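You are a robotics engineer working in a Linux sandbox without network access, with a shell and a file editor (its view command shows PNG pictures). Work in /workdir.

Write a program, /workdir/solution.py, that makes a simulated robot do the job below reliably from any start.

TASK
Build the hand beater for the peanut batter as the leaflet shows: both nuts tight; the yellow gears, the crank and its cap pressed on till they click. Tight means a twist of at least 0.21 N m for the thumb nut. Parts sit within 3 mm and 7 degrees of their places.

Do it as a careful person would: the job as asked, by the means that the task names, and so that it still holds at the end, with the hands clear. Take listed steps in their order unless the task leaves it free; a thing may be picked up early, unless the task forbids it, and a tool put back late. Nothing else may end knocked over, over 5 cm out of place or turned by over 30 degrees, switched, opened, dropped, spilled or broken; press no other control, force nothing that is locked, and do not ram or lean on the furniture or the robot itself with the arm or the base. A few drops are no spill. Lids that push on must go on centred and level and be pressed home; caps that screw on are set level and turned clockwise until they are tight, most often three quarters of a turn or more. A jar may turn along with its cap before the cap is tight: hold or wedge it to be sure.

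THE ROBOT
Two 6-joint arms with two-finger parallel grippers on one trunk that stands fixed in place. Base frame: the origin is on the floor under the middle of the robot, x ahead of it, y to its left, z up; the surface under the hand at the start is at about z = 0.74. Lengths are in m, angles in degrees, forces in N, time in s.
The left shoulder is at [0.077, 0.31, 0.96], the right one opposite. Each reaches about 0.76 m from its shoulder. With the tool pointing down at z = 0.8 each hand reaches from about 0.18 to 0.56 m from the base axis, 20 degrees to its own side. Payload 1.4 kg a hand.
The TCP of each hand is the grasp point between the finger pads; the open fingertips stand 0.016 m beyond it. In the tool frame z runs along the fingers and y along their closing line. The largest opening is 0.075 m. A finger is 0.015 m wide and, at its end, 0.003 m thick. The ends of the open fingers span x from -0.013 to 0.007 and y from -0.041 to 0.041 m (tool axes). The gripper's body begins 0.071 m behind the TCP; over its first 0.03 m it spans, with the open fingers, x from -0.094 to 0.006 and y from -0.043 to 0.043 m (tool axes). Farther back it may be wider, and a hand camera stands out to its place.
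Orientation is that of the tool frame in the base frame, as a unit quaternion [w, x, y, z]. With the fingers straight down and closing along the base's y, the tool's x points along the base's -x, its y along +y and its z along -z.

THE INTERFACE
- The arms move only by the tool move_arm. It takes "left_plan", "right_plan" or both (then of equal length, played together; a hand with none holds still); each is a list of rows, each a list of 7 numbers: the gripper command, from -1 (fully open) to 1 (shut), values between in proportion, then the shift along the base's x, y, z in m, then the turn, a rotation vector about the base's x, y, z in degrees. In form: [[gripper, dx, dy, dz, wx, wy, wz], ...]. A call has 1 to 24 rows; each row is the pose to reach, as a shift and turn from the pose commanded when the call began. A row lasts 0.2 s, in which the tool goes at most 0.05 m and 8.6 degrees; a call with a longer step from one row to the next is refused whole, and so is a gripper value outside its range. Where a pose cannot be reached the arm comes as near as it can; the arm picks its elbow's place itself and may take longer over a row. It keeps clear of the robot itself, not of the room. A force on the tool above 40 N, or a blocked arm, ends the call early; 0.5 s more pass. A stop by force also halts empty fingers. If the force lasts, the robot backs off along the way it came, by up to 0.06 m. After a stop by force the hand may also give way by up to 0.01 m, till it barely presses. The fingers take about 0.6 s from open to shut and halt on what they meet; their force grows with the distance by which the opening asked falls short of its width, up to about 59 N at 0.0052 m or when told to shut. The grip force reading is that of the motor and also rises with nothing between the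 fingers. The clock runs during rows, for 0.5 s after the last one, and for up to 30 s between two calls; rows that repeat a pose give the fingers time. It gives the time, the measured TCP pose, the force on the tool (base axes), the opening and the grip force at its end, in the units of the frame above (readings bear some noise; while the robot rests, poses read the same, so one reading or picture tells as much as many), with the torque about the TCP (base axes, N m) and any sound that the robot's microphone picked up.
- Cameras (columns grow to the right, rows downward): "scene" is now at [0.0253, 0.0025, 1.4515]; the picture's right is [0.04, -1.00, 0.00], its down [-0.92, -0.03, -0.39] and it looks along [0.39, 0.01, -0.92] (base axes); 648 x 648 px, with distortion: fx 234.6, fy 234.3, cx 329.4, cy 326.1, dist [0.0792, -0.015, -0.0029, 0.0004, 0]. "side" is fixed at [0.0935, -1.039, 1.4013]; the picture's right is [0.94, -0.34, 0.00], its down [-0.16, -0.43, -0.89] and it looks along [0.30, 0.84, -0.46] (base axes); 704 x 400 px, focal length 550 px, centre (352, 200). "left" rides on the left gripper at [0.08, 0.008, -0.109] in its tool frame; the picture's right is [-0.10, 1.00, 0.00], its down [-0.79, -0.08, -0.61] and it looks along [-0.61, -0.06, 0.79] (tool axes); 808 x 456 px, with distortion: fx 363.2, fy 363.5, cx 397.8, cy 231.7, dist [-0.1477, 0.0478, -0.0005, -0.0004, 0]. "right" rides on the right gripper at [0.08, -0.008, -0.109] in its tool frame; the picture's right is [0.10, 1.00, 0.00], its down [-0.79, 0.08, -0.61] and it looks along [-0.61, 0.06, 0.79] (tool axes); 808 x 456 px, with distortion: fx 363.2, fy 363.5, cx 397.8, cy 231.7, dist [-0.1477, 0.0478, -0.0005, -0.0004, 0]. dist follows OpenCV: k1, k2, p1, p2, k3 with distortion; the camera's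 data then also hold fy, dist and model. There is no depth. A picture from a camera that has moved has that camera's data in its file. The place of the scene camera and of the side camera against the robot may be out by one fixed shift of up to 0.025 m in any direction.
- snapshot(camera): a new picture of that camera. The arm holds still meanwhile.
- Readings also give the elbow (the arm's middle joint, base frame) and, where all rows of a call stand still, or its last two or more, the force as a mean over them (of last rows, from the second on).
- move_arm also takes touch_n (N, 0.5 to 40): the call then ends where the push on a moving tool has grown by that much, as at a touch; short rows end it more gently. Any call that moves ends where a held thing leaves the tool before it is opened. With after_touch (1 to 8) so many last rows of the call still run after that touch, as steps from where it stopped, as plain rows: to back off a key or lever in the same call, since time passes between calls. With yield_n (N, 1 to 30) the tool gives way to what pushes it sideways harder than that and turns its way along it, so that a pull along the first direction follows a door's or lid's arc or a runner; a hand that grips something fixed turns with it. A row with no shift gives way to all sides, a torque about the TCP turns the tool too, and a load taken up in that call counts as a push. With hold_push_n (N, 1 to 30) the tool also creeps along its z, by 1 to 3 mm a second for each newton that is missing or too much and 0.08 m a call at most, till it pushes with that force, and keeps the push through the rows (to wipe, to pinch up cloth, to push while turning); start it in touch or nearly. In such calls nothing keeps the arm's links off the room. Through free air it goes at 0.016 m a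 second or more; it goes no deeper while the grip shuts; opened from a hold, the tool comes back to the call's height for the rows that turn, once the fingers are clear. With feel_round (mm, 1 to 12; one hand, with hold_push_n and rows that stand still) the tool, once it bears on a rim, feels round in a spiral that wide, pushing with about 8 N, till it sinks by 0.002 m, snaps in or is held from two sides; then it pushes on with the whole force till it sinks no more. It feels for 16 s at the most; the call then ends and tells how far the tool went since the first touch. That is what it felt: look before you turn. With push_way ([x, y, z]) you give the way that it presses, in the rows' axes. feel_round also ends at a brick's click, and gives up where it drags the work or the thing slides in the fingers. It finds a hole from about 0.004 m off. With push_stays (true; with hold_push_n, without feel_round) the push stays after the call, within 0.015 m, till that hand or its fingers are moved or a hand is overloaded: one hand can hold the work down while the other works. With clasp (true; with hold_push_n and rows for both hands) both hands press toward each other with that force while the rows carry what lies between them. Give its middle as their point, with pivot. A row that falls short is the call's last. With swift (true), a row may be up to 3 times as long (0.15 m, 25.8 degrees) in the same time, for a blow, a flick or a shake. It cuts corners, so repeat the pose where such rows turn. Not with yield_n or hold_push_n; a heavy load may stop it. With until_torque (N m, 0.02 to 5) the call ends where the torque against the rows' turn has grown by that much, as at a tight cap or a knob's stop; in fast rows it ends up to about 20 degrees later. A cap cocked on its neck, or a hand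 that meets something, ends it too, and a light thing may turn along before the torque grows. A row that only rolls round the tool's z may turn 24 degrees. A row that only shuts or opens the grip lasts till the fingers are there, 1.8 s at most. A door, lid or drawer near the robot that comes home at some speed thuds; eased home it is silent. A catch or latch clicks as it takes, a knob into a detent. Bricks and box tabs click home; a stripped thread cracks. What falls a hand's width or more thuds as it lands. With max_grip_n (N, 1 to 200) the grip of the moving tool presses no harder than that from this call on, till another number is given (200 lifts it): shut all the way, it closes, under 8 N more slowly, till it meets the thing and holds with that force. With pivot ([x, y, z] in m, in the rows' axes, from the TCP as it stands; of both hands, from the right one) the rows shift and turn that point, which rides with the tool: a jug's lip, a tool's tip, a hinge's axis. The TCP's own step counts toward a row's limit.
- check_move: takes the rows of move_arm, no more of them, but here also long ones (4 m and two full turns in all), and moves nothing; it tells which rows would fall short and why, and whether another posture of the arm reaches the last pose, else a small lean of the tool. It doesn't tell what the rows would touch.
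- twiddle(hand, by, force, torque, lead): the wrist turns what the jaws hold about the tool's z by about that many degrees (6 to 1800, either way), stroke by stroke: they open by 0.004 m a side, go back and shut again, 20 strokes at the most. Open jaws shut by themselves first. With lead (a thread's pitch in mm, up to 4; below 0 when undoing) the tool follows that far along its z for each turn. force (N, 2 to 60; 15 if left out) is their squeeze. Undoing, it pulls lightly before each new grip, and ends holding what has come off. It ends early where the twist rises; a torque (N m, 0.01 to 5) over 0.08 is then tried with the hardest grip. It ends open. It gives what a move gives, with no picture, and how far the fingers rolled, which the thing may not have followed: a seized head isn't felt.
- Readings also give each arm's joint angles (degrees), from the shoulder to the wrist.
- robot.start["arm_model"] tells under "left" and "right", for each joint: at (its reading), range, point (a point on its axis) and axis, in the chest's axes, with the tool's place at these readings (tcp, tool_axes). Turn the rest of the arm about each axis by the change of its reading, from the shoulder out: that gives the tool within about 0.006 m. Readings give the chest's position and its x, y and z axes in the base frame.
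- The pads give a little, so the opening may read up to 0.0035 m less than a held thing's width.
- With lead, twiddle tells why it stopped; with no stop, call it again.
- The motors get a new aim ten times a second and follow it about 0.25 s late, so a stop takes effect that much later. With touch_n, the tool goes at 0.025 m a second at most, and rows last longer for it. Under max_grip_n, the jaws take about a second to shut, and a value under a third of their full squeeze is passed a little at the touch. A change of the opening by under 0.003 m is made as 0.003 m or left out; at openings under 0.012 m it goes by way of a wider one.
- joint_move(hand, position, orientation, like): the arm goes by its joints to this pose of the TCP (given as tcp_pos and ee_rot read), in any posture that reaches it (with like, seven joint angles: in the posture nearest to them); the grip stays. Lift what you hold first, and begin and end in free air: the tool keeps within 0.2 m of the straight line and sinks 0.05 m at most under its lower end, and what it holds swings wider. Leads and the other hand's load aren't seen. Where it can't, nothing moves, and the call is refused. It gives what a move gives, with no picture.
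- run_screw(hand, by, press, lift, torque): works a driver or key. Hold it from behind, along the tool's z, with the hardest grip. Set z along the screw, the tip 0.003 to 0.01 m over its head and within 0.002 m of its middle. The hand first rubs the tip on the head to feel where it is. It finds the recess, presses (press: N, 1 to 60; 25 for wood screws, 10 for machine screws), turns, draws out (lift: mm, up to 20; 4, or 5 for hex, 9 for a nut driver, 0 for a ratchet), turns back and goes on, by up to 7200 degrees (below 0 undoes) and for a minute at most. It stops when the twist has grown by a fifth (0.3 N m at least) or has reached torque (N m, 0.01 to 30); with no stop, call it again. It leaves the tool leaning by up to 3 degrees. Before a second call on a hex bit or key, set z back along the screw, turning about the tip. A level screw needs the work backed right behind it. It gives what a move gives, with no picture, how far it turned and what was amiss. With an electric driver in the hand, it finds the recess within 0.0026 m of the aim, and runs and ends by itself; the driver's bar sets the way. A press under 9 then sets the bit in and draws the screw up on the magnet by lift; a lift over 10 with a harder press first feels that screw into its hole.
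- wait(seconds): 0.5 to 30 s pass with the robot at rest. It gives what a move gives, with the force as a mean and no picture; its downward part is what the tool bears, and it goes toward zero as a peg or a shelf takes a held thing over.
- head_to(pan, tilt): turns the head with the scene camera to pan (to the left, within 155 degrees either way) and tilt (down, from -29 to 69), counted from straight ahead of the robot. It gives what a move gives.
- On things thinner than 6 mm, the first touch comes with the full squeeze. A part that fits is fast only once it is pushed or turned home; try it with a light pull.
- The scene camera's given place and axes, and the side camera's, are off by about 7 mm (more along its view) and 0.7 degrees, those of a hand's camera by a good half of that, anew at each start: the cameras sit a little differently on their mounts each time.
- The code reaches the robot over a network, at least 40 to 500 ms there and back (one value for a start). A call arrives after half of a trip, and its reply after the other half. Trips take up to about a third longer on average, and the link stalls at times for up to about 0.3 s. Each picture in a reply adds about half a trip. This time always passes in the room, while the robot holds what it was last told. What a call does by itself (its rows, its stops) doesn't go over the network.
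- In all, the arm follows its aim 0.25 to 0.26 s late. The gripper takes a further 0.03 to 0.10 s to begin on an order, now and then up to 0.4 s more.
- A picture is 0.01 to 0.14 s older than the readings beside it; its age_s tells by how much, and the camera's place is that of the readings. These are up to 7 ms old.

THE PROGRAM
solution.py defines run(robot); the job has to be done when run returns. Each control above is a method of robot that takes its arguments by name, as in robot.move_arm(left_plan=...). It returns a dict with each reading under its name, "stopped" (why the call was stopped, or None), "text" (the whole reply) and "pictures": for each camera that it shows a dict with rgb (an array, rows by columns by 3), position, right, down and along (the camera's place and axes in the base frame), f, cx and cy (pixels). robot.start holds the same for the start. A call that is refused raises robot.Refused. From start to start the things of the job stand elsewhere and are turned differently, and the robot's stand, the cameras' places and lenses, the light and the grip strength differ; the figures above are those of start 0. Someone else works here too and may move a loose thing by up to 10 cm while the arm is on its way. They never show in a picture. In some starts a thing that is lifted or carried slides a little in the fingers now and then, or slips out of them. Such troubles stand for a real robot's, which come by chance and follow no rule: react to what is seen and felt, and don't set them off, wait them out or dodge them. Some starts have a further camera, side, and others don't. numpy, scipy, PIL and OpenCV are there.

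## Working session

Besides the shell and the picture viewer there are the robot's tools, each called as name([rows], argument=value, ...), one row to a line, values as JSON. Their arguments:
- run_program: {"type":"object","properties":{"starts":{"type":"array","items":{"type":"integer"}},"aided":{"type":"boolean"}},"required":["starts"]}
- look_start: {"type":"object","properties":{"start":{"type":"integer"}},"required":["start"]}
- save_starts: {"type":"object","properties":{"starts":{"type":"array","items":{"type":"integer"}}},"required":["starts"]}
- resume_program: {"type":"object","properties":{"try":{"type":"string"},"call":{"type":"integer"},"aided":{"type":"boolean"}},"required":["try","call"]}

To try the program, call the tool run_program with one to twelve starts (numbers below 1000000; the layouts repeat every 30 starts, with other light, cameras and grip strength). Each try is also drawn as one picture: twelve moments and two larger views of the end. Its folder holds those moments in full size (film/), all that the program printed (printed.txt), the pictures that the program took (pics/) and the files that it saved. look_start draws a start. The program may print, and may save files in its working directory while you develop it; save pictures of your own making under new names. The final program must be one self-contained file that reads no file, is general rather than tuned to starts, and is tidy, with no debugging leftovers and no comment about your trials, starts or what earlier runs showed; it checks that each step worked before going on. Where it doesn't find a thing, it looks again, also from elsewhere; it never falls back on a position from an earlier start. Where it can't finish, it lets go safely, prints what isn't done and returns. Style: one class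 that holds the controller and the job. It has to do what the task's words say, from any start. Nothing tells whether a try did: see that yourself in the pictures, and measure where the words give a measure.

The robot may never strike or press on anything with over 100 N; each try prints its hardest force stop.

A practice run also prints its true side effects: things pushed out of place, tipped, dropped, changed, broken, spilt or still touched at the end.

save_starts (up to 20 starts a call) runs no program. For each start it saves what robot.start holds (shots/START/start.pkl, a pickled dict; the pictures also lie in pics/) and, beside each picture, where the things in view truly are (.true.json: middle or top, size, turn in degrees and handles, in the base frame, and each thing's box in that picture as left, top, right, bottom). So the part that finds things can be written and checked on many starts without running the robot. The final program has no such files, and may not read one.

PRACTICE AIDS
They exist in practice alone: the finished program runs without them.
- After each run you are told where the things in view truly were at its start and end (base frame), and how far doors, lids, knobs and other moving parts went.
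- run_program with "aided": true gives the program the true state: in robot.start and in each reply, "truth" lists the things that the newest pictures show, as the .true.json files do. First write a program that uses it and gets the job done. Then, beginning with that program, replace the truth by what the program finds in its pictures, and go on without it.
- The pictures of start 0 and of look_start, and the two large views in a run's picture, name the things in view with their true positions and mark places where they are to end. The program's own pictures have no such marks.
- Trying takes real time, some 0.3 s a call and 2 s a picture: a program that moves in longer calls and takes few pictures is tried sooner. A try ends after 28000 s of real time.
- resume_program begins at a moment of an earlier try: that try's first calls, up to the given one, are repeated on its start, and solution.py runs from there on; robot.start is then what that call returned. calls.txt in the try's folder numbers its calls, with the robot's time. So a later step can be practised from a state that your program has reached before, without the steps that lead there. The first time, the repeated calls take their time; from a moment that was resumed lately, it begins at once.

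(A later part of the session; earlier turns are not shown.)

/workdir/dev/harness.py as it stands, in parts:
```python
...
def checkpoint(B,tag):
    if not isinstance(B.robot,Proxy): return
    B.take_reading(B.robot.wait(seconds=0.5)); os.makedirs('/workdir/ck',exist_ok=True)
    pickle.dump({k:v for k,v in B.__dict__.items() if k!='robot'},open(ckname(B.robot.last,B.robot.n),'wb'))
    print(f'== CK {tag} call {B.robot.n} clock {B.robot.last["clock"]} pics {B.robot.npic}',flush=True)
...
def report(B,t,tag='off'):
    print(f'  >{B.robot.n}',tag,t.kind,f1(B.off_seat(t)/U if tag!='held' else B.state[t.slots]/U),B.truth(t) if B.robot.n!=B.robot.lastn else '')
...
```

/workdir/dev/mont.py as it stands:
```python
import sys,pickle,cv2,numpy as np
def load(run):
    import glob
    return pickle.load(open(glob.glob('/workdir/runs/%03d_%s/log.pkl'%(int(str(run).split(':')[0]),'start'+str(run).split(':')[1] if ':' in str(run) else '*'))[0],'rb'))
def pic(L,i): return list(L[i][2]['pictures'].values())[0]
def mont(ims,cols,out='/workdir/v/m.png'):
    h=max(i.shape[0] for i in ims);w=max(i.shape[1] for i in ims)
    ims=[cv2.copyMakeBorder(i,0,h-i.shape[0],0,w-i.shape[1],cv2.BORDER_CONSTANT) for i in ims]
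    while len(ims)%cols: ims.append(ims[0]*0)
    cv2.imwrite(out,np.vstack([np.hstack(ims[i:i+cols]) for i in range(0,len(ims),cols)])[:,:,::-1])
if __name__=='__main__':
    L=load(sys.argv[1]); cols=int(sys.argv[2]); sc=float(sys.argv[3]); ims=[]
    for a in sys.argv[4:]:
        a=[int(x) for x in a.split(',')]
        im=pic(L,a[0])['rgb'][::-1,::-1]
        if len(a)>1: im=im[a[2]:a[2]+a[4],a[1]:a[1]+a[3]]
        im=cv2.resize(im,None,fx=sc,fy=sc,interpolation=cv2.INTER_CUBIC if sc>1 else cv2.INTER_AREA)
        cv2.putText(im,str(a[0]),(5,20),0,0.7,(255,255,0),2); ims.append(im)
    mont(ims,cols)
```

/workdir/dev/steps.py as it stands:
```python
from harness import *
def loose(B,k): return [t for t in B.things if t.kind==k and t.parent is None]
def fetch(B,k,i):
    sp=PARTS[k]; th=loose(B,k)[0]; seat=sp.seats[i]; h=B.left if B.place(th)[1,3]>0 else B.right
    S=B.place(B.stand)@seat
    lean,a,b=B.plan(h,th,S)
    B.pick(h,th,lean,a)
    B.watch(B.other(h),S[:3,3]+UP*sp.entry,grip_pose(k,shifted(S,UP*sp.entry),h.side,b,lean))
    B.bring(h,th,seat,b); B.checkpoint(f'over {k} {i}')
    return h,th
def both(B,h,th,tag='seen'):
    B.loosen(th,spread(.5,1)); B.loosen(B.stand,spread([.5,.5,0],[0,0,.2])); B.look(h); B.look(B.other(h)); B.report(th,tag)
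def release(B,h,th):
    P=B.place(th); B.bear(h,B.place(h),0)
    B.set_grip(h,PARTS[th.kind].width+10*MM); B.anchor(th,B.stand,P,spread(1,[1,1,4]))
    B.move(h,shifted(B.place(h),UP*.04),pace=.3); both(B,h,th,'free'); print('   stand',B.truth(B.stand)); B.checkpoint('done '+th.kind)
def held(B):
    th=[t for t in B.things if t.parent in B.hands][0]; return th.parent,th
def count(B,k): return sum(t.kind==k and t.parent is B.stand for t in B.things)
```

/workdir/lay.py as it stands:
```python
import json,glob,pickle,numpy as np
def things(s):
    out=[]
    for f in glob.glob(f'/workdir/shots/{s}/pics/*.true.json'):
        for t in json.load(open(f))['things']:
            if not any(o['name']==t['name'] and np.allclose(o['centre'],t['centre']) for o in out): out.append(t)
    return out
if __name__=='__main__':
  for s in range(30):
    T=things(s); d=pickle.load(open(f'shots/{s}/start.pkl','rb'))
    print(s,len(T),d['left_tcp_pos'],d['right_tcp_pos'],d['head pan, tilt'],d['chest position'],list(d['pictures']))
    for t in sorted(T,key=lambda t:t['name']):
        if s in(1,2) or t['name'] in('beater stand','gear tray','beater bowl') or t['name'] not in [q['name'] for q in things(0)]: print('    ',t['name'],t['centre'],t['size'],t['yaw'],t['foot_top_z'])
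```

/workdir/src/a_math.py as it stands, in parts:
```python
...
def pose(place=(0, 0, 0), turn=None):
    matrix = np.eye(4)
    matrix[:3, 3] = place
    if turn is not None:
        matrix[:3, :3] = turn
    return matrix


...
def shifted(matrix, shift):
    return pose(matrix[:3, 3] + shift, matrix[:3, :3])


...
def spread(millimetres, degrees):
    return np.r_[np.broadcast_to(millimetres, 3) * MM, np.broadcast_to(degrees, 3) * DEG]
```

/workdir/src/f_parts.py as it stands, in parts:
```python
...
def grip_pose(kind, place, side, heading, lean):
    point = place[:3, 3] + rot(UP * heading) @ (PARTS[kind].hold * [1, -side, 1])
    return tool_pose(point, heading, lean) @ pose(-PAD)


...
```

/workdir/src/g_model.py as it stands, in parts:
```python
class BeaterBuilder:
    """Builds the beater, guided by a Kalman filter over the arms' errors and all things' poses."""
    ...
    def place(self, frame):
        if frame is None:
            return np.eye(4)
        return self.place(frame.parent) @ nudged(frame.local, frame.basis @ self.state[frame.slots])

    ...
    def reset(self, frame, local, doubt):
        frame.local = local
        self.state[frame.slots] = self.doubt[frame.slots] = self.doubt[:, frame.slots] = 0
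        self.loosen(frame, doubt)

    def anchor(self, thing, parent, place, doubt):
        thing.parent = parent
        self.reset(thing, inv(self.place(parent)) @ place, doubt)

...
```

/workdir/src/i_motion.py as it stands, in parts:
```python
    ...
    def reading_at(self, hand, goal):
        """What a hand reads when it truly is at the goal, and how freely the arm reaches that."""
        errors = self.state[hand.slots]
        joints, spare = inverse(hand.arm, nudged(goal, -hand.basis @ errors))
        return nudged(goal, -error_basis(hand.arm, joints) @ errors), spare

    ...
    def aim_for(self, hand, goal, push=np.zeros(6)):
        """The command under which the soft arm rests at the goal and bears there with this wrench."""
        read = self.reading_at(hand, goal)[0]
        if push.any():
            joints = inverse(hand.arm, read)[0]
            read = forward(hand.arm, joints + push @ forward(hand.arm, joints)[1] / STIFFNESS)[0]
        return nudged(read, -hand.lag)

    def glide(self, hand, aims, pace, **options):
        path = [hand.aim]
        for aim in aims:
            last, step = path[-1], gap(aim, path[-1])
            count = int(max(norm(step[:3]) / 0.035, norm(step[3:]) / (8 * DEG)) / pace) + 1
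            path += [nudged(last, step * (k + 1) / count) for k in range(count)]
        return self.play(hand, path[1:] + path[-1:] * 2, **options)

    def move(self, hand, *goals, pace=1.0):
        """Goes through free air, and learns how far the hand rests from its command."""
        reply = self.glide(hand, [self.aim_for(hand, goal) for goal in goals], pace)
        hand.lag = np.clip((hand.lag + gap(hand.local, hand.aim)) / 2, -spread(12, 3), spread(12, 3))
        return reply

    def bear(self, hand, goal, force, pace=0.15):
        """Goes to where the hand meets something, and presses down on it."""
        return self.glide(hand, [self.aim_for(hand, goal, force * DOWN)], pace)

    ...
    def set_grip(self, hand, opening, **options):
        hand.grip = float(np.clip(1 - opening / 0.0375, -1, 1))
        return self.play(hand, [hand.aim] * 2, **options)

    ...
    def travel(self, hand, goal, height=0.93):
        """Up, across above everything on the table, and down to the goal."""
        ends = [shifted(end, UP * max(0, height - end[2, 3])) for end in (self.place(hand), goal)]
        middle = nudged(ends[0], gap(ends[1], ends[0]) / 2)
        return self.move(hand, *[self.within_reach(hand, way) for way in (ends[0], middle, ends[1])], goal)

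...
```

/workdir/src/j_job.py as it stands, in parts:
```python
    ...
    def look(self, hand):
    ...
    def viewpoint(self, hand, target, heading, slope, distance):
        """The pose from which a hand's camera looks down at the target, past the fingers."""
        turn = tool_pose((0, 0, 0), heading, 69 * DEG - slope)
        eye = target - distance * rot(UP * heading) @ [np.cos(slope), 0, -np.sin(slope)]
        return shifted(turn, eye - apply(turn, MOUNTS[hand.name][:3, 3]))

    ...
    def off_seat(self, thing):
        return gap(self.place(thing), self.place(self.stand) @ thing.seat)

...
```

View /workdir/v/m.png

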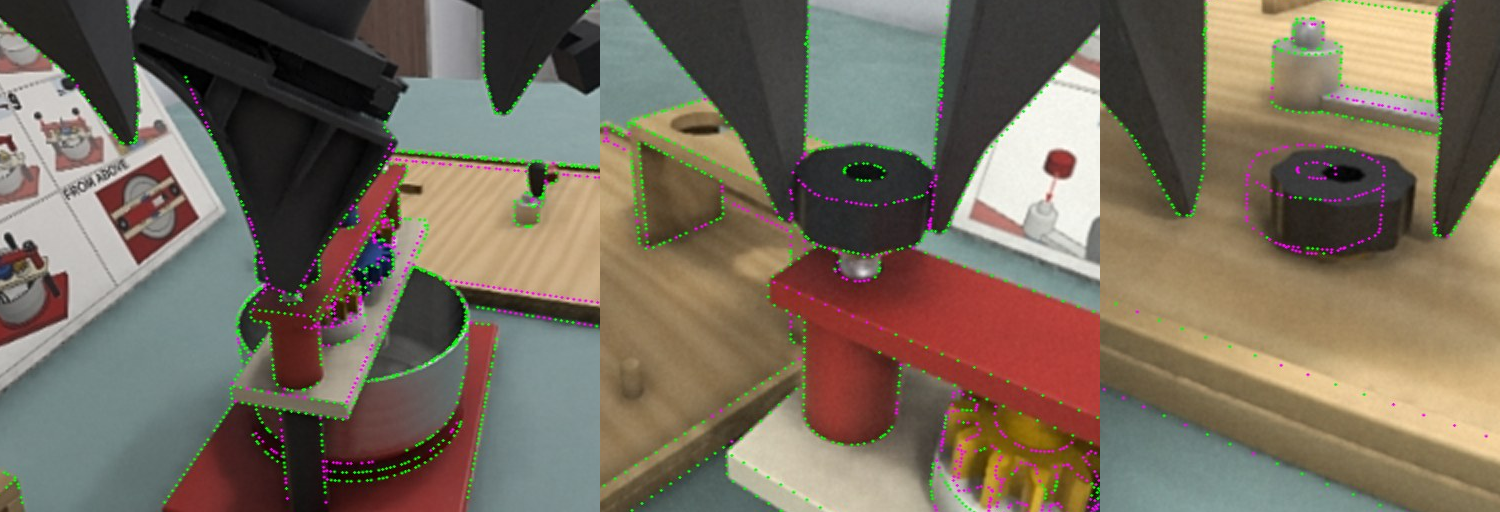

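```bash
cd /workdir; cat > dev/t8.py <<'E'
from lib import *
B=BeaterBuilder(Rec(start=pickle.load(open(f'/workdir/shots/0/start.pkl','rb'))))
print(np.degrees(B.right.arm.limits))
for p in[(.495,.098),(.517,-.06),(.46,.174),(.535,0),(.523,.152),(.43,.08),(.45,-.07)]:
  for h in B.hands:
    o=[]
    for lean in(10,15,20,25,30,35,45):
        ok=[a for a in range(-150,151,5) if B.reading_at(h,grip_pose('nut',pose((*p,.864)),h.side,a*DEG,lean*DEG))[1]>5*DEG]
        o.append(f'{lean}:{ok[0]}..{ok[-1]}' if ok else '-')
    print(p,h.name,*o)
E
python3 dev/t8.py
```

```text
[[-148.  -88.    2.  -88.    2. -118.]
 [ 173.  118.  175.   88.  178.  118.]]
(0.495, 0.098) left 10:-135..85 15:-125..75 20:-120..70 25:-115..65 30:-115..65 35:-110..60 45:-110..60
(0.495, 0.098) right - - - - 30:15..70 35:0..85 45:-15..100
(0.517, -0.06) left - - - - 30:-75..-5 35:-85..10 45:-95..20
(0.517, -0.06) right - 15:-35..90 20:-45..100 25:-50..105 30:-50..105 35:-50..105 45:-50..105
(0.46, 0.174) left 10:-130..95 15:-125..90 20:-125..90 25:-120..85 30:-120..85 35:-115..80 45:-110..75
(0.46, 0.174) right - - - - - 35:35..65 45:5..95
(0.535, 0) left - - - 25:-70..5 30:-85..20 35:-90..25 45:-95..35
(0.535, 0) right - - - 25:-5..70 30:-20..85 35:-25..90 45:-35..95
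(0.523, 0.152) left 10:-130..90 15:-115..80 20:-110..75 25:-105..70 30:-105..70 35:-105..70 45:-100..65
(0.523, 0.152) right - - - - - - 45:15..70
(0.43, 0.08) left 10:-145..80 15:-140..80 20:-140..75 25:-135..75 30:-130..70 35:-130..65 45:-120..60
(0.43, 0.08) right - 15:20..70 20:-15..105 25:-20..115 30:-25..115 35:-25..120 45:-30..120
(0.45, -0.07) left - - 20:-90..5 25:-105..15 30:-110..25 35:-115..25 45:-115..30
(0.45, -0.07) right 10:-80..140 15:-80..140 20:-75..135 25:-70..135 30:-65..130 35:-65..125 45:-60..120
```

```bash
cd /workdir; cat > dev/exp.py <<'E'
from steps import *
def main(B):
    h,th=held(B); P=B.place(th)
    B.bear(h,B.place(h),0); B.set_grip(h,36*MM); B.anchor(th,B.stand,P,spread(1,[1,1,4]))
    B.move(h,shifted(B.place(h),UP*.03),pace=.3); both(B,h,th,'free')
    S=B.place(B.stand)@th.seat
    B.move(h,B.viewpoint(h,S[:3,3],60*DEG,27*DEG,.40))
    h=B.left; h.grip=1-38/37.5
    def at(a,up=0): return shifted(grip_pose('nut',B.place(B.stand)@th.seat,h.side,a*DEG,30*DEG),UP*(up+1*MM))
    B.travel(h,at(20,.04)); B.look(h); B.look(B.right); B.move(h,at(20),pace=.2); B.look(h)
    B.checkpoint('around')
    for n in range(12):
        B.set_grip(h,0,max_grip_n=8)
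        for a in(-25,-70): B.glide(h,[B.aim_for(h,at(x)) for x in(a+30,a+15,a)],1)
        B.set_grip(h,38*MM)
        B.move(h,*[at(x) for x in(-40,-10,20)])
        B.reset(th,inv(B.place(B.stand))@B.place(th),spread([.2,.2,1.5],[.5,.5,10])); B.look(h); B.report(th)
        if B.off_seat(th)[2]<1*MM: break
    B.checkpoint('turned')
E
```

```text
(no output)
```

resume_program(try="015_start0", call=413, aided=true)

```text
start 0: the program ran to its end; ended at 838 s after 85 calls; force stops 0; side effects: none; picture: runs/016_start0/film.png
truly, at the start (base frame, m): beater stand middle [0.506, 0.018, 0.808], turned -82.0 degrees; beater bowl middle [0.412, 0.319, 0.778], turned -89.0 degrees; gear deck middle [0.608, -0.248, 0.771], turned -91.0 degrees; spacer sleeve middle [0.508, 0.215, 0.781], turned -89.0 degrees; beater whisk middle [0.598, 0.281, 0.795], turned -89.0 degrees; spacer sleeve middle [0.448, 0.215, 0.781], turned -89.0 degrees; beater whisk middle [0.598, 0.216, 0.795], turned -89.0 degrees; large gear middle [0.465, -0.182, 0.778], turned -91.0 degrees; gear bridge middle [0.533, -0.247, 0.767], turned -91.0 degrees; small gear middle [0.391, -0.171, 0.758], turned -91.0 degrees; thumb nut middle [0.389, -0.311, 0.755], turned -91.0 degrees; small gear middle [0.39, -0.241, 0.758], turned -91.0 degrees; thumb nut middle [0.388, -0.371, 0.755], turned -91.0 degrees; beater crank middle [0.464, -0.29, 0.767], turned -91.0 degrees; hub cap middle [0.463, -0.372, 0.755], turned -91.0 degrees; gear tray middle [0.499, -0.267, 0.749], turned -91.0 degrees
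truly, at the end (base frame, m): beater stand middle [0.506, 0.018, 0.808], turned -82.0 degrees; beater bowl middle [0.504, 0.02, 0.782], turned -132.0 degrees; gear deck middle [0.505, 0.019, 0.831], turned -82.0 degrees; spacer sleeve middle [0.517, -0.061, 0.785], turned -135.0 degrees; beater whisk middle [0.511, -0.018, 0.805], turned -132.0 degrees; spacer sleeve middle [0.495, 0.098, 0.785], turned -150.0 degrees; beater whisk middle [0.5, 0.055, 0.805], turned -104.0 degrees; large gear middle [0.505, 0.019, 0.856], turned -81.0 degrees; gear bridge middle [0.592, 0.052, 0.759], turned -80.0 degrees; small gear middle [0.5, 0.055, 0.846], turned -80.0 degrees; thumb nut middle [0.495, 0.098, 0.875], turned -65.0 degrees; small gear middle [0.511, -0.018, 0.846], turned -108.0 degrees; thumb nut middle [0.388, -0.371, 0.755], turned -91.0 degrees; beater crank middle [0.464, -0.29, 0.767], turned -91.0 degrees; hub cap middle [0.463, -0.372, 0.755], turned -91.0 degrees; whisk tray middle [0.487, 0.315, 0.778], turned -90.0 degrees
real 274 cpu 11 calls 498 pics 17
```

```bash
cd /workdir; grep -v fit runs/016*/out.txt | sed 's/  */ /g' | cut -c1-170
```

```text
restored /workdir/ck/413_6588.0_415.7_211.8_1004.8_495.0_98.5_895.2.pkl [6585. 416. 212.1 1004.6 494.9 98.4 895.9]
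 #414 r 5r d[6.1 5.2 12.4 2.3 -1.6 -0.5] z896.4 F[-0 1 -0] T[-0.04 0.02 -0.10] o26.0/58 lag[-2.9 -1.3 3.0 0.3 -1.1 -0.2] 
 #415 r 2r d[0.0 0.0 0.0 0.0 0.0 0.0] z897.9 F[-1 0 0] T[0.00 0.02 -0.04] o36.0/0 lag[-2.4 -0.7 4.5 0.5 -1.3 -0.3] 
 #416 r 6r d[0.7 -0.2 31.8 0.2 -0.1 -0.3] z897.9 F[-1 0 -0] T[-0.04 0.04 -0.03] o36.0/0 lag[0.0 0.0 0.0 0.0 0.0 0.0] {'right hand out of reach, approached as far as the a
 >418 free nut [0.6 -0.6 7.3 0.3 0.6 -9.1] true-est [0.1 1.2 -1.0] yaw -72.0/-71 tilt 0 z [131 145] 
 #419 r 10r d[-114.2 -188.8 121.5 8.9 -7.9 25.3] z1018.9 F[1 1 -0] T[0.03 -0.04 -0.03] o36.0/0 lag[3.0 0.5 -0.5 0.2 -0.6 -0.1] 
 #420 l 16r d[71.4 -129.8 -69.9 -5.0 14.5 79.6] z938.0 F[-1 2 0] T[0.01 0.01 -0.03] o37.7/0 lag[-0.8 -2.4 3.1 -0.2 -0.5 -0.0] 
 #423 l 8r d[-1.1 -0.9 -41.8 -0.3 0.2 -0.2] z897.6 F[-1 0 1] T[0.05 0.03 -0.02] o37.7/0 lag[-0.7 -0.2 4.5 0.0 -0.4 0.2] 
== CK around call 425 clock 677.9 pics 5
 #426 l 2r d[0.0 0.0 0.0 0.0 0.0 0.0] z896.0 F[1 -1 0] T[0.07 -0.03 0.03] o27.5/7 lag[-0.5 -0.4 2.9 -0.1 -0.4 0.0] {'max_grip_n': 8} 
 #427 l 8r d[1.6 6.4 1.0 4.1 -2.2 -44.7] z898.0 F[1 -2 2] T[0.10 -0.01 0.08] o27.5/7 lag[-0.8 -0.9 3.9 -0.0 -0.5 0.2] 
 #428 l 8r d[4.4 3.5 -2.5 4.5 -1.9 -44.9] z895.4 F[-3 1 -0] T[-0.01 0.06 0.03] o27.5/8 lag[-0.7 -0.8 3.8 -0.4 -0.7 0.2] 
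 #429 l 2r d[0.0 0.0 0.0 0.0 0.0 0.0] z895.2 F[-3 1 0] T[-0.04 -0.02 0.04] o37.5/0 lag[-1.0 -0.8 3.6 -0.3 -0.6 0.1] 
 #430 l 14r d[-5.3 -9.6 0.5 -8.4 3.8 89.8] z894.1 F[-1 -0 0] T[-0.01 0.00 -0.03] o37.5/0 lag[-1.0 -0.1 2.0 -0.1 -0.4 -0.2] 
 >431 off nut [0.6 -0.2 7.0 0.0 -0.0 -9.4] true-est [-0.0 0.9 -0.7] yaw -161.0/-71 tilt 0 z [131 145] 
 #432 l 2r d[0.0 0.0 0.0 0.0 0.0 0.0] z894.7 F[-2 2 1] T[-0.05 -0.14 0.01] o27.5/11 lag[0.1 -0.9 2.6 -0.2 -0.6 -0.1] {'max_grip_n': 8} 
 #433 l 8r d[0.2 3.4 2.6 4.0 -2.1 -45.0] z896.9 F[1 -1 1] T[0.11 0.06 0.08] o27.5/11 lag[1.2 0.2 2.1 0.2 -0.6 0.6] 
 #434 l 8r d[5.2 5.6 -2.6 4.5 -1.9 -44.7] z893.9 F[-3 1 0] T[0.02 -0.14 0.07] o27.5/11 lag[-0.1 -1.9 1.8 -0.1 -0.6 0.4] 
 #435 l 2r d[0.0 0.0 0.0 0.0 0.0 0.0] z894.0 F[-3 -0 -0] T[-0.01 -0.06 0.05] o38.5/0 lag[0.0 -1.9 1.9 -0.1 -0.8 0.3] 
 #436 l 14r d[-5.3 -9.5 0.4 -8.4 3.8 89.8] z894.4 F[-2 2 -0] T[0.00 0.01 0.00] o38.5/0 lag[-0.4 0.8 1.9 -0.2 -0.4 0.0] 
 >437 off nut [0.6 -0.2 6.5 -0.0 -0.0 -9.3] true-est [0.0 0.9 -0.3] yaw 110.0/-71 tilt 0 z [131 145] 
 #438 l 2r d[0.0 0.0 0.0 0.0 0.0 0.0] z895.3 F[-2 2 -0] T[-0.08 -0.02 -0.03] o27.2/11 lag[0.4 -1.0 2.8 -0.3 -0.3 -0.1] {'max_grip_n': 8} 
 #439 l 8r d[-0.2 3.1 2.3 4.1 -2.0 -45.1] z897.5 F[-4 2 1] T[-0.05 0.03 0.18] o27.2/11 lag[2.1 0.5 2.7 -0.0 -0.5 1.0] 
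 #440 l 8r d[5.3 5.7 -2.5 4.4 -1.8 -44.7] z894.7 F[-3 1 -0] T[0.07 0.02 0.05] o27.2/11 lag[0.4 -1.3 2.4 -0.2 -0.5 0.2] 
 #441 l 2r d[0.0 0.0 0.0 0.0 0.0 0.0] z894.6 F[-1 -0 1] T[0.02 0.00 0.00] o38.2/0 lag[0.4 -1.6 2.3 -0.2 -0.5 0.3] 
 #442 l 14r d[-5.5 -9.7 0.4 -8.3 3.7 89.8] z893.1 F[-2 2 -1] T[-0.03 -0.04 0.02] o38.2/0 lag[-0.2 0.8 0.3 -0.2 0.0 -0.1] 
 >443 off nut [0.6 -0.2 6.3 -0.1 0.0 -9.3] true-est [0.0 0.9 -1.0] yaw 20.0/-71 tilt 0 z [130 144] 
 #444 l 2r d[0.0 0.0 0.0 0.0 0.0 0.0] z893.2 F[1 -1 2] T[0.03 0.12 0.01] o27.5/7 lag[0.5 -0.2 0.5 -0.1 -0.3 0.0] {'max_grip_n': 8} 
 #445 l 8r d[0.0 3.6 3.1 4.1 -2.2 -45.0] z895.7 F[-1 -0 -1] T[-0.07 -0.02 0.04] o27.8/7 lag[1.4 0.1 -0.1 0.3 -0.7 0.6] 
 #446 l 8r d[5.2 5.7 -2.6 4.5 -1.8 -44.7] z892.9 F[-1 -1 -2] T[0.04 0.11 0.04] o27.5/7 lag[0.5 -0.8 -0.3 0.0 -0.6 0.2] 
 #447 l 2r d[0.0 0.0 0.0 0.0 0.0 0.0] z892.8 F[1 -0 -1] T[-0.02 -0.08 0.02] o37.5/0 lag[0.5 -1.0 -0.4 0.0 -0.6 0.2] 
 #448 l 14r d[-5.4 -9.5 0.4 -8.6 3.7 89.7] z894.9 F[-2 1 0] T[-0.05 0.02 -0.06] o37.5/0 lag[-1.0 -0.4 1.3 -0.4 -0.4 -0.2] 
 >449 off nut [0.6 -0.1 5.9 -0.1 0.0 -8.6] true-est [0.0 0.9 -0.7] yaw -69.0/-70 tilt 0 z [130 144] 
 #450 l 2r d[0.0 0.0 0.0 0.0 0.0 0.0] z896.0 F[1 -1 1] T[-0.06 0.06 -0.08] o27.5/7 lag[-0.3 -0.9 2.4 -0.3 -0.4 -0.1] {'max_grip_n': 8} 
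 #451 l 8r d[0.4 4.2 2.2 4.3 -1.9 -45.0] z898.0 F[2 -1 2] T[0.10 0.08 0.02] o27.5/7 lag[1.0 0.9 2.2 0.1 -0.8 0.5] 
 #452 l 8r d[5.3 5.7 -2.6 4.4 -1.7 -44.7] z895.3 F[-2 -0 -0] T[-0.03 -0.04 0.03] o27.5/8 lag[0.3 -0.8 2.1 -0.2 -0.8 0.3] 
 #453 l 2r d[0.0 0.0 0.0 0.0 0.0 0.0] z894.8 F[-1 0 0] T[0.02 0.02 0.04] o38.5/0 lag[-0.1 -0.7 1.6 -0.1 -0.7 0.3] 
 #454 l 14r d[-5.4 -9.4 0.4 -8.4 3.5 89.8] z895.8 F[-1 0 -0] T[-0.01 -0.02 0.01] o38.5/0 lag[-0.1 -0.4 2.2 -0.3 -0.5 -0.4] 
 >455 off nut [0.5 -0.1 5.6 -0.2 0.0 -7.4] true-est [0.1 0.8 -0.4] yaw -158.0/-69 tilt 0 z [130 144] 
 #456 l 2r d[0.0 0.0 0.0 0.0 0.0 0.0] z895.3 F[-1 0 1] T[-0.07 0.10 -0.01] o27.2/11 lag[-0.5 -1.5 1.7 -0.5 -0.2 0.1] {'max_grip_n': 8} 
 #457 l 8r d[-0.3 3.8 1.8 4.1 -1.9 -44.9] z897.4 F[-8 4 -1] T[-0.01 -0.11 0.10] o27.2/11 lag[0.6 -0.4 2.0 0.5 -0.4 0.4] 
 #458 l 8r d[5.4 5.7 -2.7 4.4 -1.6 -44.7] z894.8 F[-1 -0 -0] T[0.03 -0.02 0.06] o27.2/11 lag[0.3 -0.7 2.1 -0.2 -0.8 0.3] 
 #459 l 2r d[0.0 0.0 0.0 0.0 0.0 0.0] z894.1 F[-2 0 1] T[0.01 -0.07 0.04] o38.2/0 lag[-0.6 0.1 1.4 -0.4 -0.5 0.0] 
 #460 l 14r d[-5.4 -9.3 0.4 -8.3 3.4 89.8] z894.4 F[-2 1 0] T[-0.02 -0.01 0.00] o38.2/0 lag[-0.9 -0.1 1.3 -0.1 -0.1 -0.2] 
 >461 off nut [0.5 -0.0 5.3 -0.2 0.0 -7.0] true-est [0.1 0.8 -0.1] yaw 112.0/-68 tilt 0 z [130 144] 
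 #462 l 2r d[0.0 0.0 0.0 0.0 0.0 0.0] z894.4 F[-2 1 -1] T[-0.07 -0.05 0.04] o27.2/12 lag[-0.0 -1.2 1.3 -0.4 -0.5 -0.1] {'max_grip_n': 8} 
 #463 l 8r d[0.2 3.5 2.5 4.0 -2.1 -45.1] z897.1 F[1 -1 1] T[0.10 0.05 0.04] o27.2/11 lag[1.2 0.2 1.6 0.1 -0.5 0.6] 
 #464 l 8r d[5.4 5.7 -2.6 4.5 -1.7 -44.7] z894.4 F[-3 -0 -1] T[-0.03 -0.13 0.06] o27.2/11 lag[0.3 -0.8 1.5 -0.1 -0.6 0.2] 
 #465 l 2r d[0.0 0.0 0.0 0.0 0.0 0.0] z894.4 F[-0 -0 -1] T[-0.01 -0.10 0.01] o38.2/0 lag[0.6 -0.4 1.5 -0.1 -0.7 0.3] 
 #466 l 14r d[-5.5 -9.3 0.4 -8.5 3.6 89.8] z894.4 F[-2 2 0] T[-0.10 0.04 -0.03] o38.2/0 lag[0.3 -0.1 1.1 -0.1 -0.2 -0.0] 
 >467 off nut [0.5 -0.0 5.1 -0.2 -0.0 -6.6] true-est [0.1 0.8 -0.8] yaw 23.0/-68 tilt 0 z [129 143] 
 #468 l 2r d[0.0 0.0 0.0 0.0 0.0 0.0] z894.8 F[-0 1 -0] T[-0.11 -0.03 -0.05] o27.2/12 lag[1.1 -1.1 1.6 -0.3 -0.4 0.1] {'max_grip_n': 8} 
 #469 l 8r d[-0.3 3.4 2.8 4.1 -2.1 -45.1] z897.7 F[2 -1 -0] T[-0.01 0.04 0.07] o27.2/12 lag[2.4 -0.8 1.7 0.1 -0.9 0.6] 
 #470 l 8r d[5.4 5.8 -2.9 4.5 -1.7 -44.7] z894.5 F[-2 1 -0] T[-0.02 0.06 0.02] o27.2/12 lag[0.8 -2.2 1.3 -0.3 -0.8 0.4] 
 #471 l 2r d[0.0 0.0 0.0 0.0 0.0 0.0] z894.5 F[-3 1 -0] T[-0.03 -0.12 0.03] o38.2/0 lag[1.0 -1.9 1.3 -0.3 -0.6 0.0] 
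 #472 l 14r d[-5.5 -9.3 0.3 -8.5 3.6 89.8] z894.4 F[-2 1 -1] T[-0.02 -0.03 -0.02] o38.2/0 lag[-0.5 0.3 0.9 -0.3 -0.2 -0.1] 
 >473 off nut [0.5 0.0 4.8 -0.2 0.0 -5.3] true-est [0.1 0.7 -0.6] yaw -67.0/-67 tilt 0 z [129 143] 
 #474 l 2r d[0.0 0.0 0.0 0.0 0.0 0.0] z894.7 F[-1 1 0] T[-0.10 0.00 0.00] o27.2/12 lag[0.9 -1.3 1.2 -0.4 -0.4 0.0] {'max_grip_n': 8} 
 #475 l 8r d[0.4 3.3 2.5 4.2 -2.0 -45.0] z897.5 F[-0 0 -1] T[-0.08 -0.07 0.08] o27.2/11 lag[1.4 -0.3 1.5 -0.2 -0.7 0.8] 
 #476 l 8r d[5.3 5.7 -2.7 4.5 -1.7 -44.7] z894.3 F[-2 -0 1] T[0.02 0.12 0.01] o27.2/11 lag[0.4 -1.4 1.0 -0.4 -0.6 0.5] 
 #477 l 2r d[0.0 0.0 0.0 0.0 0.0 0.0] z894.3 F[-2 1 -1] T[-0.06 -0.07 0.01] o38.2/0 lag[0.3 -1.9 1.0 -0.4 -0.8 0.1] 
 #478 l 14r d[-5.8 -9.7 0.3 -8.6 3.5 89.7] z895.3 F[-1 2 -1] T[-0.02 0.00 0.00] o38.2/0 lag[-0.6 0.4 1.6 -0.3 -0.1 -0.2] 
 >479 off nut [0.5 0.0 4.5 -0.2 -0.0 -4.3] true-est [0.1 0.7 -0.3] yaw -156.0/-66 tilt 0 z [129 143] 
 #480 l 2r d[0.0 0.0 0.0 0.0 0.0 0.0] z893.6 F[-1 2 1] T[-0.13 -0.11 -0.05] o27.2/12 lag[0.0 -0.9 -0.1 -0.4 -0.3 -0.1] {'max_grip_n': 8} 
 #481 l 8r d[0.6 3.8 1.9 4.3 -2.0 -44.9] z896.1 F[3 -1 1] T[-0.04 0.10 0.05] o27.2/12 lag[0.7 0.8 0.5 0.1 -0.4 1.0] 
 #482 l 8r d[5.3 5.8 -2.6 4.6 -1.6 -44.7] z893.2 F[-3 -1 -1] T[0.10 -0.05 0.05] o27.2/12 lag[0.2 -0.2 0.2 -0.1 -0.6 0.3] 
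 #483 l 2r d[0.0 0.0 0.0 0.0 0.0 0.0] z893.3 F[-2 0 -0] T[0.03 -0.07 -0.03] o38.2/0 lag[0.2 -0.2 0.3 -0.1 -0.6 0.3] 
 #484 l 14r d[-5.6 -9.3 0.4 -8.7 3.4 89.8] z894.6 F[0 1 1] T[-0.02 0.00 -0.06] o38.2/0 lag[-0.3 0.7 1.2 -0.2 -0.3 -0.2] 
 >485 off nut [0.5 0.0 4.2 -0.3 -0.0 -3.4] true-est [0.1 0.8 -1.0] yaw 115.0/-65 tilt 0 z [128 142] 
 #486 l 2r d[0.0 0.0 0.0 0.0 0.0 0.0] z893.8 F[0 -1 2] T[0.00 0.06 0.02] o27.2/12 lag[-0.5 -0.9 0.4 -0.3 -0.2 -0.1] {'max_grip_n': 8} 
 #487 l 8r d[0.1 3.2 2.4 4.2 -1.9 -45.0] z896.2 F[2 -1 0] T[0.11 0.03 0.02] o27.2/12 lag[0.9 1.5 0.4 0.2 -0.5 0.4] 
 #488 l 8r d[5.4 5.8 -2.6 4.5 -1.6 -44.7] z893.1 F[-2 1 0] T[-0.01 -0.11 0.02] o27.2/12 lag[0.2 0.2 -0.1 -0.0 -0.6 0.6] 
 #489 l 2r d[0.0 0.0 0.0 0.0 0.0 0.0] z893.2 F[-4 0 -1] T[-0.02 -0.06 0.05] o38.2/0 lag[0.3 0.1 0.0 0.1 -0.8 0.4] 
 #490 l 14r d[-5.8 -9.6 0.4 -8.5 3.5 89.7] z894.8 F[-2 1 -0] T[-0.07 0.00 -0.04] o38.2/0 lag[-0.7 0.0 1.3 -0.2 -0.4 -0.2] 
 >491 off nut [0.5 0.0 3.9 -0.3 -0.0 -2.7] true-est [0.1 0.8 -0.7] yaw 26.0/-64 tilt 0 z [128 142] 
 #492 l 2r d[0.0 0.0 0.0 0.0 0.0 0.0] z895.8 F[-2 1 0] T[-0.17 -0.17 -0.04] o27.2/12 lag[-0.3 -0.3 2.3 -0.3 -0.2 0.1] {'max_grip_n': 8} 
 #493 l 8r d[0.8 4.8 2.4 4.1 -2.0 -44.8] z898.3 F[2 -2 1] T[0.14 0.10 0.05] o27.2/12 lag[0.4 0.7 2.4 0.2 -0.5 0.6] 
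 #494 l 8r d[5.1 5.1 -2.7 4.5 -1.6 -44.8] z895.7 F[3 -1 1] T[0.18 0.02 0.08] o27.2/12 lag[0.2 0.1 2.5 0.0 -0.7 0.6] 
 #495 l 2r d[0.0 0.0 0.0 0.0 0.0 0.0] z895.3 F[-1 0 1] T[0.04 -0.03 0.03] o38.2/0 lag[0.1 0.0 2.1 0.1 -0.8 0.3] 
 #496 l 14r d[-5.7 -9.4 0.3 -8.4 3.5 89.8] z895.5 F[-1 3 -0] T[-0.02 -0.04 -0.03] o38.2/0 lag[-1.0 0.1 2.0 -0.2 -0.0 -0.1] 
 >497 off nut [0.5 0.0 3.6 -0.4 0.1 -3.8] true-est [0.1 0.7 -0.4] yaw -65.0/-65 tilt 0 z [128 142] 
== CK turned call 498 clock 837.9 pics 17
```

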